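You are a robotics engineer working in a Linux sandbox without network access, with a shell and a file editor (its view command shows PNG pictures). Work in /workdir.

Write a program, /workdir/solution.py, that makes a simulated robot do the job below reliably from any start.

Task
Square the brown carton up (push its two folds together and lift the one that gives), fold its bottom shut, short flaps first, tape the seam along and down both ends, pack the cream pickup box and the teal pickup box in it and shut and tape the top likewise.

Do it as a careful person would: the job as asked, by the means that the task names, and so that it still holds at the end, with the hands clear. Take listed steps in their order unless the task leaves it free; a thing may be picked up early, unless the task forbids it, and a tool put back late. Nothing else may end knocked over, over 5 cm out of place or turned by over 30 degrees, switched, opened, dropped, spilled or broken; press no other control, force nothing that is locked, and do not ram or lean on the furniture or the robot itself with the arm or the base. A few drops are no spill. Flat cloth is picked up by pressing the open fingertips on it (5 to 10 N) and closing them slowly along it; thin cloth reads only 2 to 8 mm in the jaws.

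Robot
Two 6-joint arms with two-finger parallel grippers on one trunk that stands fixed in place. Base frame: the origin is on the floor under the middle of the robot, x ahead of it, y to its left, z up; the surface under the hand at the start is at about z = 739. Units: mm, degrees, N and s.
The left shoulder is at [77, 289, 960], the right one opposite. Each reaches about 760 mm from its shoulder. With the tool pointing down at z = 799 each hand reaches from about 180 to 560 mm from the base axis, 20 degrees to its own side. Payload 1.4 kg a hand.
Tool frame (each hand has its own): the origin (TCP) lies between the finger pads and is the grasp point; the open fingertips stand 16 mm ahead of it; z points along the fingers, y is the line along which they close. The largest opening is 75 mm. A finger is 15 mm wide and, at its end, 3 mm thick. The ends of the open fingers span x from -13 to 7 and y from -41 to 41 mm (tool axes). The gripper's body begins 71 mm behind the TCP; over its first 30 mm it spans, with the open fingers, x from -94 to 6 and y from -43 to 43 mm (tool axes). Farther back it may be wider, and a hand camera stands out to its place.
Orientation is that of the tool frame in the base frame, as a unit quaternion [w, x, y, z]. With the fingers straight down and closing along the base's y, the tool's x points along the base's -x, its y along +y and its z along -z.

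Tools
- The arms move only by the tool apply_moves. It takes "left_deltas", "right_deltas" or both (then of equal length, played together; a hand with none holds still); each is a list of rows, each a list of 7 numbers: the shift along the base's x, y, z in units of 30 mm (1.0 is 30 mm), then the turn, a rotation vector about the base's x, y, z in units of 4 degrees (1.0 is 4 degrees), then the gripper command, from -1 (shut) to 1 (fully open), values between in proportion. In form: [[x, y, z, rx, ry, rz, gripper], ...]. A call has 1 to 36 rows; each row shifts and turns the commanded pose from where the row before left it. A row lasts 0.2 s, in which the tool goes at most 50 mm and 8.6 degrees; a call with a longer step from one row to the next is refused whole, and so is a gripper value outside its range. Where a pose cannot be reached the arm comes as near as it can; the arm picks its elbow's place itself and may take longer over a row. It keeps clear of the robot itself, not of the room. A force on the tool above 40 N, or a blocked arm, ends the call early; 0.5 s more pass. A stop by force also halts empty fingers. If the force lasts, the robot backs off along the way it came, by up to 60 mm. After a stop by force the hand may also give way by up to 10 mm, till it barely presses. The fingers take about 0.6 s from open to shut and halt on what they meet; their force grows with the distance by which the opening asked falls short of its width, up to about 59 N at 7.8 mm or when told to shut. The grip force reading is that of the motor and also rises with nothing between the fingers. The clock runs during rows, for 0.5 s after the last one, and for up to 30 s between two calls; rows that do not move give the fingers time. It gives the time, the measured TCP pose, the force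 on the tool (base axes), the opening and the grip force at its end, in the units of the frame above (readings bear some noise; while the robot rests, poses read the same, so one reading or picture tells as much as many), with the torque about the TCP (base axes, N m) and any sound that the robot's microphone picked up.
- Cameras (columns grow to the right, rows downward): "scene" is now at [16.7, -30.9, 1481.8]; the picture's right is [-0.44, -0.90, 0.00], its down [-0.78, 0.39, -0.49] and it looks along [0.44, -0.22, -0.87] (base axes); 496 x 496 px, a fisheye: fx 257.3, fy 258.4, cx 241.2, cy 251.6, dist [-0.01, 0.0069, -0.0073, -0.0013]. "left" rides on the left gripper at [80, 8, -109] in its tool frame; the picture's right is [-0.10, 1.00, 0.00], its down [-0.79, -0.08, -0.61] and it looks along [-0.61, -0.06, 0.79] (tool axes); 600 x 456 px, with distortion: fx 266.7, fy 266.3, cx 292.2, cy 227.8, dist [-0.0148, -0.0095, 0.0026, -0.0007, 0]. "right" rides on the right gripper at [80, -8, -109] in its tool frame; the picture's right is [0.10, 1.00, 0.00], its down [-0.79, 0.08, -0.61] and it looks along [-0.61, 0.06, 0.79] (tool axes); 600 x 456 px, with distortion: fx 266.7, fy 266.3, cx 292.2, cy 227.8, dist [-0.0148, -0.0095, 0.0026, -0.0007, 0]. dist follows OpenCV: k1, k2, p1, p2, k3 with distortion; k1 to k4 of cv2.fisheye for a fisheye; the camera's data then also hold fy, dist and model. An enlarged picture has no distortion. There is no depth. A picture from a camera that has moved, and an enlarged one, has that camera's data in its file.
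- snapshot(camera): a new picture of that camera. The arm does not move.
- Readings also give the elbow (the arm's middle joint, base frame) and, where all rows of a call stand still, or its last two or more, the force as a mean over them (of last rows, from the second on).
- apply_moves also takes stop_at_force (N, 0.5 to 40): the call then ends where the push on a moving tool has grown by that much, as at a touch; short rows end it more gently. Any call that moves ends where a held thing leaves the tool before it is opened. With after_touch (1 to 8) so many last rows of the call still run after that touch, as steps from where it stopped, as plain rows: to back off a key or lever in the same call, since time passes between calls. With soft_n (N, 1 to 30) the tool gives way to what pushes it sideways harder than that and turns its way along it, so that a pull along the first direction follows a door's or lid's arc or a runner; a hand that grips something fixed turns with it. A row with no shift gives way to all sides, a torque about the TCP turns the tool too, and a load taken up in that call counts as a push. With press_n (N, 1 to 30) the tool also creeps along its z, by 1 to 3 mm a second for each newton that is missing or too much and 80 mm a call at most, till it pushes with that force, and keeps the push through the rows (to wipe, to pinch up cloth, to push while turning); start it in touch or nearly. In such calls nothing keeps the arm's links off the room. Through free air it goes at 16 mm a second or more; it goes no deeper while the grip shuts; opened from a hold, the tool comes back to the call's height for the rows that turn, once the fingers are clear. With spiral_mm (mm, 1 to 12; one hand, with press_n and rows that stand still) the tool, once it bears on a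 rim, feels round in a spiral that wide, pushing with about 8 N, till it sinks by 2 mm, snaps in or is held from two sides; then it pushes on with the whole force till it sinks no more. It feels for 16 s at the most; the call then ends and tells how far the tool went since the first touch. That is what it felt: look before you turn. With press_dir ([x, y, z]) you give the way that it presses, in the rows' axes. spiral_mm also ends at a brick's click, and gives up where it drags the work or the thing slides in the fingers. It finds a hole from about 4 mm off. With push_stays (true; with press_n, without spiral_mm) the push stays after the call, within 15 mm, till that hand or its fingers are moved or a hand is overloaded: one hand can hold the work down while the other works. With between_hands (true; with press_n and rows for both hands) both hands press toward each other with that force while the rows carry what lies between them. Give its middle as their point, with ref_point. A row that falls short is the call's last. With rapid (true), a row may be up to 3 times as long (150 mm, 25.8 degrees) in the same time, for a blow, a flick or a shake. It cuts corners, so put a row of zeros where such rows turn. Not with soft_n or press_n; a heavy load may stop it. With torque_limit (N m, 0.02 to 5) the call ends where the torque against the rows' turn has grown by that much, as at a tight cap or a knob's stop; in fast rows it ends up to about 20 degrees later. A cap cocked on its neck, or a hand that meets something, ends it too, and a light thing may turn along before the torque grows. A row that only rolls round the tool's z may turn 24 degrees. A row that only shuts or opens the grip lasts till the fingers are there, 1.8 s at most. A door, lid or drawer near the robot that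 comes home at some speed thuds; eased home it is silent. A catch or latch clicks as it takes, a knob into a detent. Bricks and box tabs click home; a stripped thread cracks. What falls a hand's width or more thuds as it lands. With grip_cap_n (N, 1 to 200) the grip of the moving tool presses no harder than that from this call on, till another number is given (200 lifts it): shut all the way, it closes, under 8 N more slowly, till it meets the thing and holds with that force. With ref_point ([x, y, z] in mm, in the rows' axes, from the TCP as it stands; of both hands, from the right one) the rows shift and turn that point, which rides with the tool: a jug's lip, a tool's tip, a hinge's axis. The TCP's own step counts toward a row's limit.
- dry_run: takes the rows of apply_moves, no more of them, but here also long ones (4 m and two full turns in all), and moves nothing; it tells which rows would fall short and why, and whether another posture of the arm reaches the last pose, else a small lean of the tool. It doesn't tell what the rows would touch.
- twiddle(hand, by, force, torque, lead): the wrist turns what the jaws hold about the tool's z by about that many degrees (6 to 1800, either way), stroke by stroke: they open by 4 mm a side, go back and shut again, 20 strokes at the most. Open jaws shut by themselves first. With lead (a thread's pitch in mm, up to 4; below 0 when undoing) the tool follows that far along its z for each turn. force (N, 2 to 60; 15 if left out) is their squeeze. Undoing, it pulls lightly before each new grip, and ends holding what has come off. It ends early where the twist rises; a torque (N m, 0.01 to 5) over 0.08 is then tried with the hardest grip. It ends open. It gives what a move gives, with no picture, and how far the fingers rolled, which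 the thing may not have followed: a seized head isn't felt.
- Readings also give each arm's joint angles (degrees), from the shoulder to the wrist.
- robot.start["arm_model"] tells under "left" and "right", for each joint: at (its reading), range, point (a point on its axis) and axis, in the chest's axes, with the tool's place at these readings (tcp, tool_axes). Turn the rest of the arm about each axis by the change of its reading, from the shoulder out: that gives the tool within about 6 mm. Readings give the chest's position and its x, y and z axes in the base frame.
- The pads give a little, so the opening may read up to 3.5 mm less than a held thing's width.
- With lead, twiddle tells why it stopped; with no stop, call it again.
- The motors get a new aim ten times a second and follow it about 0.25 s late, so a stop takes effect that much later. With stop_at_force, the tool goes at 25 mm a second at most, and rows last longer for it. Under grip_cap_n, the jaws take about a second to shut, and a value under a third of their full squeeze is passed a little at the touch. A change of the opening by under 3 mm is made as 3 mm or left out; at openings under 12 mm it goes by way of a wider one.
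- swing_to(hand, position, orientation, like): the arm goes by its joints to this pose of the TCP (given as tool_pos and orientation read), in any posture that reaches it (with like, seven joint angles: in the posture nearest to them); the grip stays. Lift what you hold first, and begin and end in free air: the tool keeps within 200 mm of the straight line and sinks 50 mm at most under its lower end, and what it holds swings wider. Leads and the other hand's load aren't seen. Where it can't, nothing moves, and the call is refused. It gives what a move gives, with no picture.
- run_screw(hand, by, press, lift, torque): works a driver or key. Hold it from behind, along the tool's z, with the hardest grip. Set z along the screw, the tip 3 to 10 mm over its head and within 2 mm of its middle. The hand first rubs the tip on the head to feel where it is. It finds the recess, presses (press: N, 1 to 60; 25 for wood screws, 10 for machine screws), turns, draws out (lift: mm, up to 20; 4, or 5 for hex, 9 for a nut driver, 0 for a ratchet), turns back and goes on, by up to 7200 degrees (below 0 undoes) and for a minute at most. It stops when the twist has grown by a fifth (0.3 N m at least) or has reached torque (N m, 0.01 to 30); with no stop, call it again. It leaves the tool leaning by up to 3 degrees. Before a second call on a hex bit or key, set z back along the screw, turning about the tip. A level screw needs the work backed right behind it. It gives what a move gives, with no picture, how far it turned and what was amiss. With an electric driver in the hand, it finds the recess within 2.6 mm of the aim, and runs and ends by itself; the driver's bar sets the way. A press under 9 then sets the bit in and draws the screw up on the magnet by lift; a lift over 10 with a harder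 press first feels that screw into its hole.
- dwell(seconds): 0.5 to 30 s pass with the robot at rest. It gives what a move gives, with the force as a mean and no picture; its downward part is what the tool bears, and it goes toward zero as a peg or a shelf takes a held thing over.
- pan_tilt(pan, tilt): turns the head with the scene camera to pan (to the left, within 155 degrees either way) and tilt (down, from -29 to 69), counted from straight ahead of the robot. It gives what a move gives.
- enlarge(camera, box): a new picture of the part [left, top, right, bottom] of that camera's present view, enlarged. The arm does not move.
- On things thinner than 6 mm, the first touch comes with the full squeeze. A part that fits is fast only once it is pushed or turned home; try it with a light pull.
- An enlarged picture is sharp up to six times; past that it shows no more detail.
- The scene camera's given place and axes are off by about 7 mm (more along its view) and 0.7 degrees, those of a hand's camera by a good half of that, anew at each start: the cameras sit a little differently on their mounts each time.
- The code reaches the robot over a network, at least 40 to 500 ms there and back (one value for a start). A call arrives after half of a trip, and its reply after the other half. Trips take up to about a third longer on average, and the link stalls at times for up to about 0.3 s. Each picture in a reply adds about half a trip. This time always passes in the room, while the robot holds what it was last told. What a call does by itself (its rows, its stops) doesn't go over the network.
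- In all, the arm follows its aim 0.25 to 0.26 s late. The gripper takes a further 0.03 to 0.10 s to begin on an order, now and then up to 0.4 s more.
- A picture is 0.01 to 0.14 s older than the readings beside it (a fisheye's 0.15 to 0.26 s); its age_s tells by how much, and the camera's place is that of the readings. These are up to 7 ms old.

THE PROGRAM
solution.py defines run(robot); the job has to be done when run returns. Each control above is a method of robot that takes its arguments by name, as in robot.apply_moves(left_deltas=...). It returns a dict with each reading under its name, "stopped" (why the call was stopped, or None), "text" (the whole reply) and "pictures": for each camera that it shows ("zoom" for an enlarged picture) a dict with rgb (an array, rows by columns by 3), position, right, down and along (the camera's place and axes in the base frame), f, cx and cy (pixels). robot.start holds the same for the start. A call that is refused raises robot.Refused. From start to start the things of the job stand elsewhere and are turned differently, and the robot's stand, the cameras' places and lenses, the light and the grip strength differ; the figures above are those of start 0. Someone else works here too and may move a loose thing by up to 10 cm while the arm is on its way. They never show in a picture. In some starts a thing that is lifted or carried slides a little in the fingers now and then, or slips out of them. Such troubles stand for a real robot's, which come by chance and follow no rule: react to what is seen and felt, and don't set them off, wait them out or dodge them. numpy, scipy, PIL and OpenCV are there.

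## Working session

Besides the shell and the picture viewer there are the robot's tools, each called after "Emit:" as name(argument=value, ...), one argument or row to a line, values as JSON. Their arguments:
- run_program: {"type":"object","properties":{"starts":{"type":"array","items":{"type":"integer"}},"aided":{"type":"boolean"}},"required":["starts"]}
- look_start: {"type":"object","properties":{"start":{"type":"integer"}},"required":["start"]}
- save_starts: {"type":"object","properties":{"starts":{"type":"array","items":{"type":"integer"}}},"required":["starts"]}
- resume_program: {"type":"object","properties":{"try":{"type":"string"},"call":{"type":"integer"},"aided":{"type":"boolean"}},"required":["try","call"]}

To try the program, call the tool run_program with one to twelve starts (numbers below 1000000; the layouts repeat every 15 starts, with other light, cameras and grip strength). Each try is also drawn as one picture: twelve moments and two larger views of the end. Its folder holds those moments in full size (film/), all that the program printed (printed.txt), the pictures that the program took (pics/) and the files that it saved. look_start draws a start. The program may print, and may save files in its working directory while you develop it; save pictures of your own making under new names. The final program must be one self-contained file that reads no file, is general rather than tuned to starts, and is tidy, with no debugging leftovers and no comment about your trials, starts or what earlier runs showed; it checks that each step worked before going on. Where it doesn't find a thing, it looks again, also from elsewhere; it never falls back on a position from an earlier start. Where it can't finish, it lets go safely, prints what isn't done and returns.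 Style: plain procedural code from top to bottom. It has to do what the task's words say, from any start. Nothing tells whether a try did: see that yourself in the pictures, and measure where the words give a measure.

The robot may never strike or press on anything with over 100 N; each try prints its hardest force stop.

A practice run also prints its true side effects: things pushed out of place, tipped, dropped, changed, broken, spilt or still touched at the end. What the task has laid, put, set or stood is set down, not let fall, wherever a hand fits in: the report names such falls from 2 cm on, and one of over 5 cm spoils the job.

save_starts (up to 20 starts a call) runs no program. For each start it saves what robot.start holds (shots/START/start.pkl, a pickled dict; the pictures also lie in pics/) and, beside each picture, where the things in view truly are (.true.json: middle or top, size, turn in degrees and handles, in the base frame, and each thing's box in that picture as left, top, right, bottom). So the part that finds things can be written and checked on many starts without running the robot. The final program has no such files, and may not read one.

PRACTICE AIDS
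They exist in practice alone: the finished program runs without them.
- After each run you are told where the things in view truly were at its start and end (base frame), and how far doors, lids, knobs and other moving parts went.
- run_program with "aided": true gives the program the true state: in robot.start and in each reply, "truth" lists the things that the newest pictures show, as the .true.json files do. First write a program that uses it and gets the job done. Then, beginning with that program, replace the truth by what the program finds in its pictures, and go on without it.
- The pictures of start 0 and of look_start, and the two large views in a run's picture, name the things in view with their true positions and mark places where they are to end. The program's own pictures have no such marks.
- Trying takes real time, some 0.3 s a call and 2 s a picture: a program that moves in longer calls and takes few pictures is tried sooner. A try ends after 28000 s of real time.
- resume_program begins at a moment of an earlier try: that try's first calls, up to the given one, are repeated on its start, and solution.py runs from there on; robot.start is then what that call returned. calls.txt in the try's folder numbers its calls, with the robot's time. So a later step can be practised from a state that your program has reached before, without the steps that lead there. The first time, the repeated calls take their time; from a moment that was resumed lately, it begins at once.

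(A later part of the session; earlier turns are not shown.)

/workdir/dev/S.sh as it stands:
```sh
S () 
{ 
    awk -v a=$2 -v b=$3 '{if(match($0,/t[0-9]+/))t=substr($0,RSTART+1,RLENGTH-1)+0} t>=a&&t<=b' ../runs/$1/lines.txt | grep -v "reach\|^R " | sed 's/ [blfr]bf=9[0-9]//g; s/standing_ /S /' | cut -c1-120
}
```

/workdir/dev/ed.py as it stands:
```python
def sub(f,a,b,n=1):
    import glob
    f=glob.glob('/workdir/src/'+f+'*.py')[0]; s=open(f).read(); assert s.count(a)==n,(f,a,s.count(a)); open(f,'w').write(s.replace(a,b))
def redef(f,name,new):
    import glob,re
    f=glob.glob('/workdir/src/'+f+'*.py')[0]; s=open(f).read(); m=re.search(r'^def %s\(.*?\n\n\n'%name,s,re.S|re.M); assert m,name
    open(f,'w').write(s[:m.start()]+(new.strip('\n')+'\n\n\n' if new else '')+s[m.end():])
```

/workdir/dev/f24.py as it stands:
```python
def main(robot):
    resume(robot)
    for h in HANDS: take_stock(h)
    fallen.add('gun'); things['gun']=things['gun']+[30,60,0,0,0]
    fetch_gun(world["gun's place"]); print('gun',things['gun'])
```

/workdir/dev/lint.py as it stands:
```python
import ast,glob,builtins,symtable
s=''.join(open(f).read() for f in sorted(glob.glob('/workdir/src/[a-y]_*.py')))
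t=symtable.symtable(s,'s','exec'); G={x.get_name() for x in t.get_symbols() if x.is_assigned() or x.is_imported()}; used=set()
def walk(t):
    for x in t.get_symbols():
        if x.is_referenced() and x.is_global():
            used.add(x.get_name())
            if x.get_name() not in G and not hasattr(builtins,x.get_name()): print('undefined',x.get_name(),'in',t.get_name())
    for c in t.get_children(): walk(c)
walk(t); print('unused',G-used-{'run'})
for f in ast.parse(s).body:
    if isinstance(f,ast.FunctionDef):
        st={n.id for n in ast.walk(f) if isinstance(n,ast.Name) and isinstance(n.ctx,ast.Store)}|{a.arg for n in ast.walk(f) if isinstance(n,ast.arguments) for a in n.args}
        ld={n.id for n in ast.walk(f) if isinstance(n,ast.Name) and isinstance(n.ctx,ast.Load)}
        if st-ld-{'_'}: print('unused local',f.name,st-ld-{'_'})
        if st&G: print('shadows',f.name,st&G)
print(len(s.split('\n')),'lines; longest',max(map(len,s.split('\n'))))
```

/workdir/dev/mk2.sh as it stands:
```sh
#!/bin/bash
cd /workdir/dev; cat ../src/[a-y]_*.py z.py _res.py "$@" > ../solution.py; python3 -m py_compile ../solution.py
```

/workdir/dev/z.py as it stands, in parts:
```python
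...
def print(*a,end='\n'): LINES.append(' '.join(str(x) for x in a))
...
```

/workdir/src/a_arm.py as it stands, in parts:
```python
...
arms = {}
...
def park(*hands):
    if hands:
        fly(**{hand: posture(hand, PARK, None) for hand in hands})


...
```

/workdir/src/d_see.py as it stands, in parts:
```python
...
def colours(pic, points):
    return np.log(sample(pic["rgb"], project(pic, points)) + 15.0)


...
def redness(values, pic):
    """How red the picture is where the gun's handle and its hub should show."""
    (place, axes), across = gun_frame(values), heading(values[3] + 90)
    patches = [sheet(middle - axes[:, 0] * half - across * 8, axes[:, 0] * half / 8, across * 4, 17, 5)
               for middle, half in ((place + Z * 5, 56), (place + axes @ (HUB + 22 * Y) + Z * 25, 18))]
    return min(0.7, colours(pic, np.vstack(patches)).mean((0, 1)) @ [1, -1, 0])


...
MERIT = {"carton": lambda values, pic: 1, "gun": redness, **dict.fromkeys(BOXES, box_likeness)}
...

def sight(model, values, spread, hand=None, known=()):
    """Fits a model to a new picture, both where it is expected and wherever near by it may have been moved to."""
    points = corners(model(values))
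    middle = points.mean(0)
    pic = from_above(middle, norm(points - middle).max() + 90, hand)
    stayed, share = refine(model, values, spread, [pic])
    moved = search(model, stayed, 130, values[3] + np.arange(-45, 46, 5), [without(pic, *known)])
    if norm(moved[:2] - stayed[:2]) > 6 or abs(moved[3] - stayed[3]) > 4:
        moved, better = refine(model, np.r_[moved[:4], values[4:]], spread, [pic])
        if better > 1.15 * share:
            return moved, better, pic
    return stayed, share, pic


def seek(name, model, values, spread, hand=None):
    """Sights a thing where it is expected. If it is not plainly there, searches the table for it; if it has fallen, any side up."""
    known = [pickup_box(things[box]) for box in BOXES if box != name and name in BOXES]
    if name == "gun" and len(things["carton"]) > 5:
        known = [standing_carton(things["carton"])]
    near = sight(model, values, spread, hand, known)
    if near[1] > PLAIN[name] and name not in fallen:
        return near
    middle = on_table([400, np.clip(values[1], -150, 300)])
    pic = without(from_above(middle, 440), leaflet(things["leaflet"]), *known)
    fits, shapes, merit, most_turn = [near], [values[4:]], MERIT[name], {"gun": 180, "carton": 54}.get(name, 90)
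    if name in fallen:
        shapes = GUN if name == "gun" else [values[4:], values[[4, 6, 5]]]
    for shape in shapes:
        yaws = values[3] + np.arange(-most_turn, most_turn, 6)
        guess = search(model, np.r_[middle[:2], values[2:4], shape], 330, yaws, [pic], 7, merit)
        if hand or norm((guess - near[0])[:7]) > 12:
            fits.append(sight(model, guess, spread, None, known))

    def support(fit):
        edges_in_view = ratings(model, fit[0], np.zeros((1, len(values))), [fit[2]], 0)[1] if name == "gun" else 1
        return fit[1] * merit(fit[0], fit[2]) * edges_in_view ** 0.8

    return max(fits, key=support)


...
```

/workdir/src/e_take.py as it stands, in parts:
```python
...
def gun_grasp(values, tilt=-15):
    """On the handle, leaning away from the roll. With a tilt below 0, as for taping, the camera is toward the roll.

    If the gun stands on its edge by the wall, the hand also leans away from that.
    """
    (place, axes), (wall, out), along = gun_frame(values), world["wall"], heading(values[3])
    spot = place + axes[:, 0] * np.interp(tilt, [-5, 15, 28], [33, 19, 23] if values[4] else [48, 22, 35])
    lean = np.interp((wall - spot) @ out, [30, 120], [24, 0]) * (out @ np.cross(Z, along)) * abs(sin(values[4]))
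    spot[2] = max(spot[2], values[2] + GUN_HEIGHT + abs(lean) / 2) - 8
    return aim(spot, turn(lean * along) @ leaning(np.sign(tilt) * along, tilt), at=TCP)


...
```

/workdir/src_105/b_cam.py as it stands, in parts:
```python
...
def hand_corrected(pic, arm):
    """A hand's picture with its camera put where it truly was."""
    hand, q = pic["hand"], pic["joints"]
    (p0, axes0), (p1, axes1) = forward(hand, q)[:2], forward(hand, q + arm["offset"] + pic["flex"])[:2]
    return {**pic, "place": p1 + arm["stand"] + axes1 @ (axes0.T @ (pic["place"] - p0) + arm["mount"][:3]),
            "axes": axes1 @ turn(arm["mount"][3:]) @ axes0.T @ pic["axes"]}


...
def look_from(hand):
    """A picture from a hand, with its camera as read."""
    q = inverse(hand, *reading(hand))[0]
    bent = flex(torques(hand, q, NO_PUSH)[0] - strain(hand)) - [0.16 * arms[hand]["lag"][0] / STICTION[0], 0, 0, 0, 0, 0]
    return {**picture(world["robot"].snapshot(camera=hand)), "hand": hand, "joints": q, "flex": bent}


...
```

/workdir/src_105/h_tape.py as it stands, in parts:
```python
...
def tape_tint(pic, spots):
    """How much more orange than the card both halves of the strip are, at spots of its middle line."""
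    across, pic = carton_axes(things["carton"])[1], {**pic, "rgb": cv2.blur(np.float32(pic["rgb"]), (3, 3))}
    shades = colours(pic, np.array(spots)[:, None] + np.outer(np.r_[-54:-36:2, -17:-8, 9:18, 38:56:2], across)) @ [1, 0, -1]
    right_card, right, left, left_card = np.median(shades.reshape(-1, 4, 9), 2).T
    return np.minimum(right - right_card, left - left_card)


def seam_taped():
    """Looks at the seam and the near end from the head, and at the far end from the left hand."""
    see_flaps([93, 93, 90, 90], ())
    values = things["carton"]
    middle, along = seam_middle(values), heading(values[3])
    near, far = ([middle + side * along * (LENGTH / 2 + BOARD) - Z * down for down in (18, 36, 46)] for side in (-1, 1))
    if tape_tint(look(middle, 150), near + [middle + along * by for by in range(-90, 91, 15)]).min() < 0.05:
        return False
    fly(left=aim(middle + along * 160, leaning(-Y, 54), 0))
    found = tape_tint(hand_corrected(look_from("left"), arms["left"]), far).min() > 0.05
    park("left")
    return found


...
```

View /workdir/m.png

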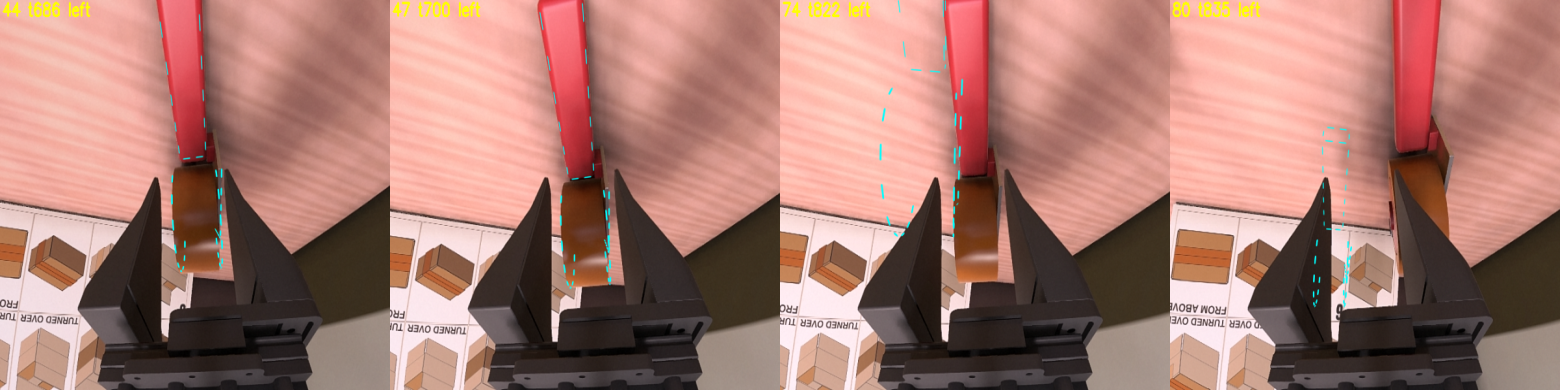

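```bash
cd /workdir/dev; grep -n "sight(" ../src/*.py; cat > /tmp/e.py <<'EOF'
from ed import *
sub('d','def sight(model, values, spread, hand=None, known=()):','def sight(model, values, spread, merit, hand, known):')
sub('d','if better > 1.15 * share:','if better * merit(moved, pic) > 1.15 * share * merit(stayed, pic):')
sub('d','near = sight(model, values, spread, hand, known)','merit = MERIT[name]\n    near = sight(model, values, spread, merit, hand, known)')
sub('d','fits, shapes, merit, most_turn = [near], [values[4:]], MERIT[name], ','fits, shapes, most_turn = [near], [values[4:]], ')
sub('d','sight(model, guess, spread, None, known)','sight(model, guess, spread, merit, None, known)')
sub('d','return min(0.7, colours(pic, np.vstack(patches)).mean((0, 1)) @ [1, -1, 0])','return np.clip(colours(pic, np.vstack(patches)).mean((0, 1)) @ [1, -1, 0], 0.02, 0.7)')
sub('e','[33, 19, 23] if values[4] else [48, 22, 35])','{0: (48, 22, 35), 90: (33, 0, 15)}.get(values[4], (33, 19, 23)))')
EOF
python3 - < /tmp/e.py; python3 lint.py | tail -1; cat ../src/i_pack.py
```

```text
../src/d_see.py:202:def sight(model, values, spread, hand=None, known=()):
../src/d_see.py:221:    near = sight(model, values, spread, hand, known)
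../src/d_see.py:233:            fits.append(sight(model, guess, spread, None, known))
2005 lines; longest 166
# ---------------------------------------------------------------- turning the carton over and packing it

def tipping(values, lying, place):
    """The lines through the carton, a little behind its centre of weight, as it is tipped forward by a quarter turn."""
    half, to_flaps, to_bottom = WIDTH / 2 + BOARD, LEG, LONG_HINGE + BOARD / 2
    behind, ahead, height = (22, to_bottom + 22, half) if lying else (12, half + 12, to_flaps - 8)
    yaw = values[3] + 180 * lying
    start, lines = on_table(values) + heading(yaw + 90) * behind, []
    for s in np.linspace(0, 1, 10):
        up = height * cos(90 * s) + ahead * sin(90 * s) + (7 if 0 < s < 1 else -2 * s)
        lines.append(np.r_[start + s * (place - start) + Z * up, yaw + s * (90 - yaw), 88 * s - 48])
    return lines


def turn_over():
    """Turns the carton onto its taped bottom by two quarter turns."""
    make_room(HANDLING)
    turn_carton(0, 90)
    place, quarters = work_place(0), 0
    stages = [(standing_carton, np.r_[place + Z * LEG, 90, 90, open_flaps()[::-1]]),
              (lying_carton, np.r_[place, -90, 90]),
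              (standing_carton, np.r_[place + Z * (LONG_HINGE + BOARD / 2), 90, 90, open_flaps()])]
    for _ in range(7):
        attempt(carry_by_end_walls, stages[quarters][0], tipping(things["carton"], quarters, place), 12)
        quarters = recognise(stages)
        if quarters == 2:
            return
    raise Failed("the carton could not be turned over")


def packing(values, box, side, roll, aside, along_by, up):
    """The held box in or over one side of the carton, rolled so that the hand leans away from that side's wall."""
    along, across = carton_axes(values)
    floor = on_table(values) + along * along_by + Z * 2 * BOARD
    roll *= np.interp(up, [60, 150], [1, 0])
    height = (box[6] - 3) * cos(roll) + box[5] / 2 * sin(roll) + up
    return aim(floor + side * across * aside + Z * height, turn(side * roll * along) @ leaning(along, PACKING_TILT), at=TCP)


def check_hold(name, least_share):
    """Looks whether the right hand holds a box level and by its middle."""
    p, axes = where("right")
    due = np.r_[p - Z * (things[name][6] - 3), azimuth(axes[:, 0]), things[name][4:]]
    values, share = refine(pickup_box, due, [4, 4, 2, 2, 0, 0, 0], [hand_corrected(look_from("right"), arms["right"])])
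    if share < least_share or norm((values - due)[:3]) > 12:
        fallen.add(name)
        raise Disturbed("the %s sits badly in the fingers" % name)


def put_in(name, berth, tries):
    """Sets a box down toward the carton's left end, which leaves the right flap room to be creased.

    The hand is as long as the carton, so first its body dips past the left flap and then its camera past the right one.
    """
    take(name)
    box = things[name]
    move(right=shifted("right", Z * 110), speed=120)
    fly(right=aim(on_table(things["carton"]) + [0, -230, 220], leaning(heading(45), PACKING_TILT), at=TCP))
    check_hold(name, 0.42 - tries / 20)
    check_carton(standing_carton)
    way = [packing(things["carton"], box, *berth, *step) for step in ((10, 175), (10, 150), (10, 60), (10, 31), (30, 29), (30, 15), (21, 0))]
    move(right=way[0], speed=120)
    move(right=way[1:4], speed=50)
    for goal in way[4:]:
        move(right=goal, speed=40)
        if world["boxes astray"] and where("right")[0][2] > goal[0][2] + 12:
            break
    arms["right"].update(holds=None, load=NO_LOAD)
    things[name] = np.r_[on_table(goal[0]), things["carton"][3], box[4:]]
    move(right=[shifted("right")] * 2 + [shifted("right", opening=box[5] + 7)] * 4)
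    move(right=[packing(things["carton"], box, *berth, 21, up) for up in (60, 150)], speed=60, grip_cap_n=200)


def in_carton(name):
    return (abs(np.array(carton_axes(things["carton"])) @ (things[name][:3] - things["carton"][:3])) < [LENGTH / 2, WIDTH / 2]).all()


def seen_inside(name):
    """Looks into the carton from the right hand for a box's colour, and notes if that shows where the right flap has to swing."""
    along = heading(things["carton"][3])
    move(right=aim(on_table(things["carton"]) - along * 20 + Z * 205, leaning(along, PACKING_TILT), 75, at=TCP))
    pic = hand_corrected(look_from("right"), arms["right"])
    park("right")
    see_flaps(things["carton"][5:9], ())
    tops, (along, across) = on_table(things["carton"]) + Z * 40, carton_axes(things["carton"])
    red, green, _ = cv2.blur(colours(pic, sheet(tops - along * 95 - across * 65, along, across, 190, 130)), (5, 5)).T
    card = green - red < np.percentile(green - red, 30)
    tint, light = (shade - np.median(shade[card]) for shade in (green - red, green))
    box = (tint > 0.3) & (light > -0.2) if name == "teal box" else (tint > 0.06) & (light > 0.45)
    world["boxes astray"] |= box.mean() > 0.05 and (name in fallen or box[42:52].mean() > 0.06)
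    return box.mean() > 0.05


def settle_boxes():
    """Lifts the carton's right end by its flap, so that a box that lies astray slides out of that flap's way."""
    values = things["carton"]
    along, across = carton_axes(values)
    edge = on_table(values) + along * (LENGTH / 2 + BOARD)
    p, axes = astride_short_flap("right", values, 0)[:2]
    way_up = [aim(edge + turn(a * across) @ (p - edge), turn(0.6 * a * across) @ axes, 0, at=TCP) for a in (0, 0, 0, 0, 12, 24, 38, 38)]
    fly(right=astride_short_flap("right", values, 40, 65))
    check_carton(standing_carton)
    move(right=astride_short_flap("right", values, 40), speed=80, grip_cap_n=200)
    move(right=way_up + way_up[:2:-1], speed=40)
    move(right=[astride_short_flap("right", values, 40)] * 4 + [astride_short_flap("right", values, 40, 65)])
    park("right")


def pack(name, *berth):
    """Packs a box. Its berth is the side of the carton, the hand's roll and the distance from the middle."""
    for tries in range(8):
        place = see_thing(name)[:2]
        if in_carton(name):
            return
        if norm(place - things["carton"][:2]) < 235:
            turn_carton(min(place[1] + 280, 160), 90)
        make_room([name])
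        turn_carton(0, 90)
        if not attempt(put_in, name, berth, tries):
            see_flaps(things["carton"][5:9], ())
        if seen_inside(name):
            return
    raise Failed("the %s could not be packed" % name)
```

```bash
cd /workdir/dev; for f in ../runs/{09[4-9],10[0-9]}_*/lines.txt; do grep -h "^tape \[" $f | awk '{ if (NF<=5) printf "%s ", $0}' | sed 's/tape //g'; done | fold -w 200; echo; cat vc.py; cat pc.py
```

```text
[10 10 16] [27 18 12] [11 16 17] [13  6 12] [27 31 41] [26 21 31] [15 21 22] [12  9 22] [28 30 29] [18 24 19] [17 15 26] [10 18 27] [25 15 12] [19 24 21] [19 17 27] [27 30 38] [23 33 36] [24 19 28] [1
8 26 30] [22 12 16] [14 19 19] [35 43 46] [36 30 40] [23 27 29] [23 20 27] [13 17 14] [17 14 24] [18 27 25] [18 16 24] [15 22 22] [16 10 21] [13 18 20] [10  9 16] [13 20 17] [14 14 22] [13 17 15] [14 
15 22] [ 8  8 13] [29 20 11] [21 25 32] [23 19 25] [11 16 28] [25 13 14] [25 37 39] [31 23 33] [18 30 27] [21 21 29] [14 20 20] [14 10 21] [19 26 23] [21 21 27] [34 40 42] [32 28 34] [11 13 12] [12 13
 22] [17 27 29] [16  9 17] [26 31 36] [29 23 31] [27 36 41] [17 19 18] [15 15 23] [13 10 13] [29 24 10] [10 13 18] [14  6 10] [24 32 32] [18 16 29] [19 24 21] [18 17 25] [18 25 23] [20 14 23] [26 38 4
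1] [35 28 30] [11 20 28] [24 14 16] [18 23 22] [21 18 29] [15 22 20] [16 14 19] [21 28 32] [26 20 24] 
"""Check sheet of clean runs: per start, bottom strip (head, far end), packed carton, top strip (head, far end)."""
import sys,glob,json,cv2,numpy as np
W=220; rows=[]
for r in sys.argv[1:]:
    fs=sorted(glob.glob('/workdir/runs/%s/pics/*.json'%r),key=lambda f:int(f.split('/')[-1].split('_')[0]))
    J=[json.load(open(f)) for f in fs]
    far=[i for i,(f,j) in enumerate(zip(fs,J)) if f.endswith('left.json') and all(fs[i-k].endswith('zoom.json') for k in (1,2,3)) and j['along'][1]<-0.97]
    rd=lambda i:cv2.imread(fs[i][:-4]+'png')
    best=None
    for i in range(far[0],far[-1]):
        if fs[i].endswith('zoom.json'):
            im=rd(i); h=im.shape[0]; c=cv2.cvtColor(im[h//3:2*h//3,h//3:2*h//3],cv2.COLOR_BGR2HSV)
            s=((abs(c[...,0].astype(int)-85)<25)&(c[...,1]>60)).mean()
            if s>0.035: best=i
    print(r,[fs[i].split('/')[-1] for i in far],best)
    o=[rd(far[0]-1),rd(far[0])[:,72:528],rd(best),rd(far[-1]-1),rd(far[-1])[:,72:528]]
    o=[cv2.resize(i,(W,W),interpolation=cv2.INTER_AREA) for i in o]
    cv2.putText(o[0],r[4:],(4,16),0,0.5,(0,0,255),1)
    rows.append(np.hstack(o))
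cv2.imwrite('/workdir/m.png',np.vstack(rows))
import glob,sys
r,t0,t1=sys.argv[1],float(sys.argv[2]),float(sys.argv[3])
C=[l.split() for l in open('/workdir/runs/%s/calls.txt'%r) if l[0].isdigit()]
c=[x for x in C if x[3].strip(':') in('enlarge','snapshot')]
f=sorted(glob.glob('/workdir/runs/%s/pics/*.png'%r),key=lambda f:int(f.split('/')[-1].split('_')[0]))
M={a[0]:b.split('/')[-1][:5] for a,b in zip(c[::-1],f[::-1])}
print(' '.join('%s:%.0f%s'%(x[0],float(x[1]),'='+M[x[0]] if x[0] in M else ('['+' '.join(x[4:])[:90]+']' if len(x)>4 else '')) for x in C if t0<=float(x[1])<=t1))
```

```bash
cd /workdir/dev; cat > /tmp/e.py <<'EOF'
from ed import *
sub('h','''    found = tape_tint(hand_corrected(look_from("left"), arms["left"]), far).min() > 0.05
    park("left")
    return found''','''    tints = tape_tint(hand_corrected(look_from("left"), arms["left"]), far)
    park("left")
    return min(tints.mean(), tints[-1]) > 0.05''')
EOF
python3 - < /tmp/e.py; python3 lint.py | tail -1; cp _res111.py _res.py; ./mk2.sh f24.py
```

```text
2005 lines; longest 166
```

Emit:
resume_program(
  try="108_start111",
  call=267,
  aided=true,
)

```text
start 111: the program ran to its end; ended at 701 s after 80 calls; force stops 0; side effects: none; picture: runs/120_start111/film.png
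truly, at the start (base frame, mm): brown carton middle [410.0, 173.0, 750.0], turned -76.0 degrees; cream pickup box middle [389.0, -229.0, 766.0], turned -162.0 degrees; brown carton inside top [372.0, 163.0, 822.0], turned -76.0 degrees; teal pickup box middle [500.0, -225.0, 766.0], turned 55.0 degrees; brown carton left bottom flap middle [328.0, 184.0, 756.0], turned to 0.0 degrees (shut 90.0, open 0.0); brown carton left wall middle [403.0, 202.0, 756.0], turned to 2.0 degrees (shut 90.0, open 0.0); brown carton front bottom flap middle [331.0, 153.0, 750.0], turned to 0.0 degrees (shut 90.0, open 0.0); brown carton left top flap middle [478.0, 220.0, 756.0], turned to 0.0 degrees (shut 90.0, open 0.0); brown carton front top flap middle [489.0, 192.0, 750.0], turned to 0.0 degrees (shut 90.0, open 0.0); brown carton back bottom flap middle [364.0, 17.0, 759.0], turned to 0.0 degrees (shut 90.0, open 0.0); brown carton back wall middle [443.0, 37.0, 759.0], turned to 178.0 degrees (shut 90.0, open 0.0); brown carton right bottom flap middle [375.0, -11.0, 753.0], turned to -0.0 degrees (shut 90.0, open 0.0); brown carton right wall middle [450.0, 7.0, 753.0], turned to 2.0 degrees (shut 90.0, open 0.0); brown carton back top flap middle [522.0, 56.0, 759.0], turned to 0.0 degrees (shut 90.0, open 0.0); brown carton right top flap middle [525.0, 26.0, 753.0], turned to -0.0 degrees (shut 90.0, open 0.0); yellow jack plug middle [558.0, -413.0, 790.0], turned -88.0 degrees
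truly, at the end (base frame, mm): brown carton middle [340.0, 40.0, 865.0], turned -147.0 degrees; cream pickup box middle [390.0, -299.0, 766.0], turned -162.0 degrees; brown carton inside top [379.0, -21.0, 904.0], turned -147.0 degrees; teal pickup box middle [523.0, -267.0, 766.0], turned 55.0 degrees; green jack plug middle [556.0, -353.0, 790.0], turned -88.0 degrees; red tape gun middle [408.0, 516.0, 777.0], turned -8.0 degrees; yellow jack plug middle [558.0, -413.0, 790.0], turned -88.0 degrees; red jack plug middle [561.0, -473.0, 790.0], turned -88.0 degrees; brown carton back wall middle [419.0, -81.0, 865.0], turned to 89.6 degrees (shut 90.0, open 0.0); brown carton back bottom flap middle [400.0, -51.0, 910.0], turned to 90.2 degrees (shut 90.0, open 0.0); brown carton right bottom flap middle [323.0, -56.0, 903.0], turned to 96.3 degrees (shut 90.0, open 0.0); brown carton right wall middle [294.0, -75.0, 865.0], turned to 90.4 degrees (shut 90.0, open 0.0); brown carton front bottom flap middle [360.0, 10.0, 910.0], turned to 90.7 degrees (shut 90.0, open 0.0); brown carton left bottom flap middle [436.0, 15.0, 904.0], turned to 94.9 degrees (shut 90.0, open 0.0); brown carton back top flap middle [419.0, -81.0, 784.0], turned to 0.1 degrees (shut 90.0, open 0.0); brown carton left wall middle [465.0, 34.0, 865.0], turned to 90.4 degrees (shut 90.0, open 0.0)
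truly, parts that move: brown carton left bottom flap turns from 90 (shut) to 0 (open) degrees: 0 at the start, 0 to 94.9 on the way, 94.9 at the end; brown carton left wall turns from 90 (shut) to 0 (open) degrees: 2 at the start, 2 to 90.4 on the way, 90.4 at the end; brown carton front bottom flap turns from 90 (shut) to 0 (open) degrees: 0 at the start, 0 to 90.7 on the way, 90.7 at the end; brown carton left top flap turns from 90 (shut) to 0 (open) degrees: 0 at the start, 0 to 0 on the way, 0 at the end; brown carton front top flap turns from 90 (shut) to 0 (open) degrees: 0 at the start, 0 to 1.3 on the way, 1.3 at the end; brown carton back bottom flap turns from 90 (shut) to 0 (open) degrees: 0 at the start, 0 to 90.2 on the way, 90.2 at the end; brown carton back wall turns from 90 (shut) to 0 (open) degrees: 178 at the start, 89.6 to 178 on the way, 89.6 at the end; brown carton right bottom flap turns from 90 (shut) to 0 (open) degrees: -0 at the start, -0 to 96.3 on the way, 96.3 at the end
[]
```

```bash
cd /workdir/dev; . S.sh; S 120_start111 0 2000 | grep -v "#" ; tail -3 ../runs/120_start111/lines.txt; python3 vc.py 108_start1{09,12,13,14,15,16}
```

```text
> t552 carry gun
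> t626 roll_gun 
> t660 carry gun
gun [311.4 511.5 744.   -7.4   0. ]
t698 #46 standing_ 374 -20 861 32 90 88 91 85 82 0 -1 1 1 0.35 bbf=90 fbf=91 lbf=95 lw=90 rbf=96
t698 #47 standing_ 374 -20 861 33 90 88 92 86 83 1 -1 0 1 0.35 bbf=90 fbf=91 lbf=95 lw=90 rbf=96
gun [311.4 511.5 744.   -7.4   0. ]
108_start109 ['300_left.json', '508_left.json'] 130
108_start112 ['291_left.json', '501_left.json'] 129
108_start113 ['303_left.json', '512_left.json'] 133
108_start114 ['304_left.json', '512_left.json'] 132
108_start115 ['311_left.json', '517_left.json'] 133
108_start116 ['316_left.json', '520_left.json'] 138
```

View /workdir/m.png

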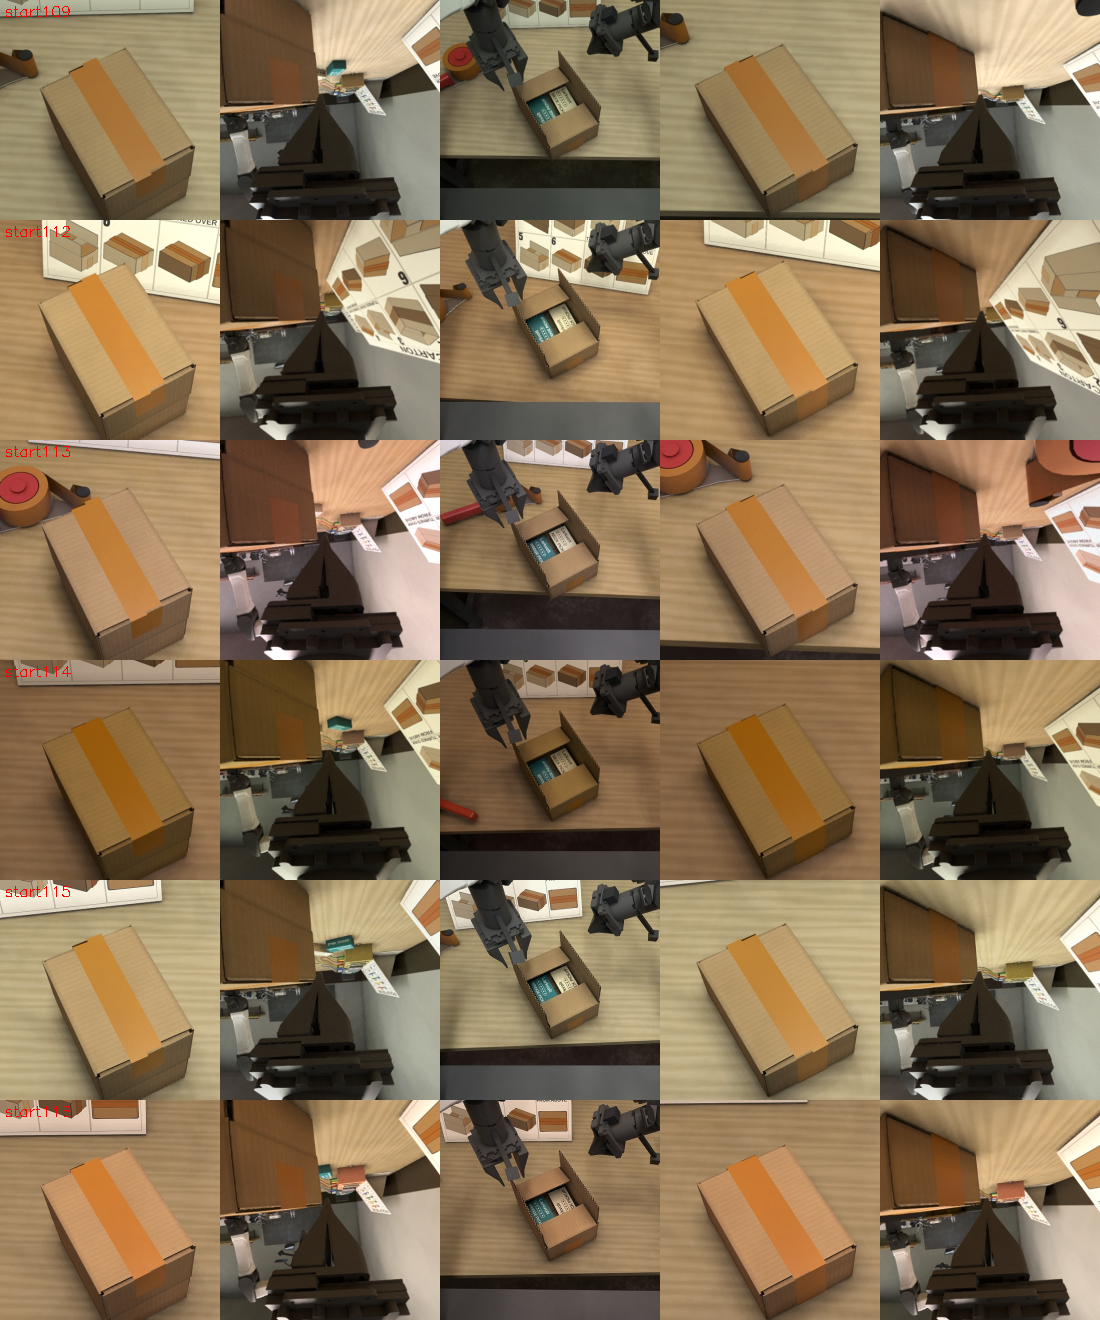

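```bash
cd /workdir/dev; grep -h "^tape \[" ../runs/{08[0-9],09[0-9],10[0-9]}_*/lines.txt | python3 -c "
import sys,re
for l in sys.stdin:
    v=list(map(int,re.findall(r'-?\d+',l)))
    if min(v)<6: print(v)
" | head -30
```

```text
[-2, -2, 0, 1, 0, -2, -4, -1, 0, 0, -9, -5, -3, -5, -3, -2]
[0, 5, 39, 3, -3, -5, -8, -20, -26, -30, -33, -8, -6, -5, -4, -1]
[39, 38, 38, 41, 45, 48, 50, 53, 55, 56, 58, 61, 61, 63, 0, 0]
[39, 39, 38, 40, 45, 48, 50, 53, 55, 57, 58, 60, 61, 62, 0, 0]
[0, 17, 35, 2, -4, -4, -4, -31, -31, -36, -38, -11, -4, -4, -2, 0]
[27, 37, 0]
[0, 0, 0, 0, -1, -3, -3, -25, -1, 0, -14, -4, -3, -3, -3, -2]
[3, 48, 46, 0, 37, 41, 47, 51, 54, 57, 58, 60, 61, 63, 64, 66]
[-1, 34, 33, 0, 32, 37, 41, 45, 50, 53, 55, 57, 59, 62, 63, 64]
[-1, 34, 33, 0, 32, 36, 41, 45, 49, 52, 55, 57, 58, 61, 63, 63]
[-1, 34, 34, 0, 34, 38, 42, 47, 51, 54, 56, 58, 60, 61, 62, 64]
[-1, 34, 34, 0, 34, 39, 42, 47, 50, 53, 55, 58, 60, 62, 62, 64]
[-1, 34, 34, 0, 34, 39, 43, 48, 51, 53, 56, 58, 60, 61, 63, 64]
[0, 35, 34, 0, 36, 41, 45, 49, 52, 54, 58, 58, 60, 61, 62, 64]
[0, 2, 28, 1, -3, -4, -3, -22, -22, -25, -26, -8, -2, -2, -2, 0]
[0, -1, 0, 0, -3, -3, -4, -21, -13, -4, -19, -6, -6, -4, -3, -3]
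[0, 0, 0, 4, -2, -3, -5, -14, -12, -9, -17, -6, -4, -6, -4, -3]
[0, 0, 0, 2, -1, 0, -1, -40, -10, -9, -10, -3, -2, -2, -2, -1]
[0, -1, 0, 2, -3, -3, -4, -10, -4, -6, -24, -7, -5, -6, -5, -4]
[-1, 1, 36, 4, -2, -5, -4, -20, -15, -8, -17, -6, -6, -5, -3, -3]
[0, 6, 34, 1, -3, -4, -4, -22, -23, -26, -28, -7, -4, -3, -2, -2]
[0, 10, 33, 2, -3, -4, -5, -21, -23, -27, -28, -9, -4, -5, -3, -2]
[0, 0, 0, 2, 0, -1, -2, -7, -1, -1, -10, -5, -3, -3, -2, -1]
[0, 0, 0, 1, -2, -3, -3, -19, -10, -10, -12, -5, -3, -4, -2, -2]
```

```bash
cd /workdir/dev; cat > /tmp/e.py <<'EOF'
from ed import *
sub('h','''    tints = tape_tint(hand_corrected(look_from("left"), arms["left"]), far)
    park("left")
    return min(tints.mean(), tints[-1]) > 0.05''','''    found = tape_tint(hand_corrected(look_from("left"), arms["left"]), far).min() > 0.03
    park("left")
    return found''')
EOF
python3 - < /tmp/e.py; python3 lint.py | tail -1; cd ..; cp -r src src_121; cat src/[a-y]_*.py > solution.py; cp solution.py solution_121.py; python3 -m py_compile solution.py
```

```text
2005 lines; longest 166
```

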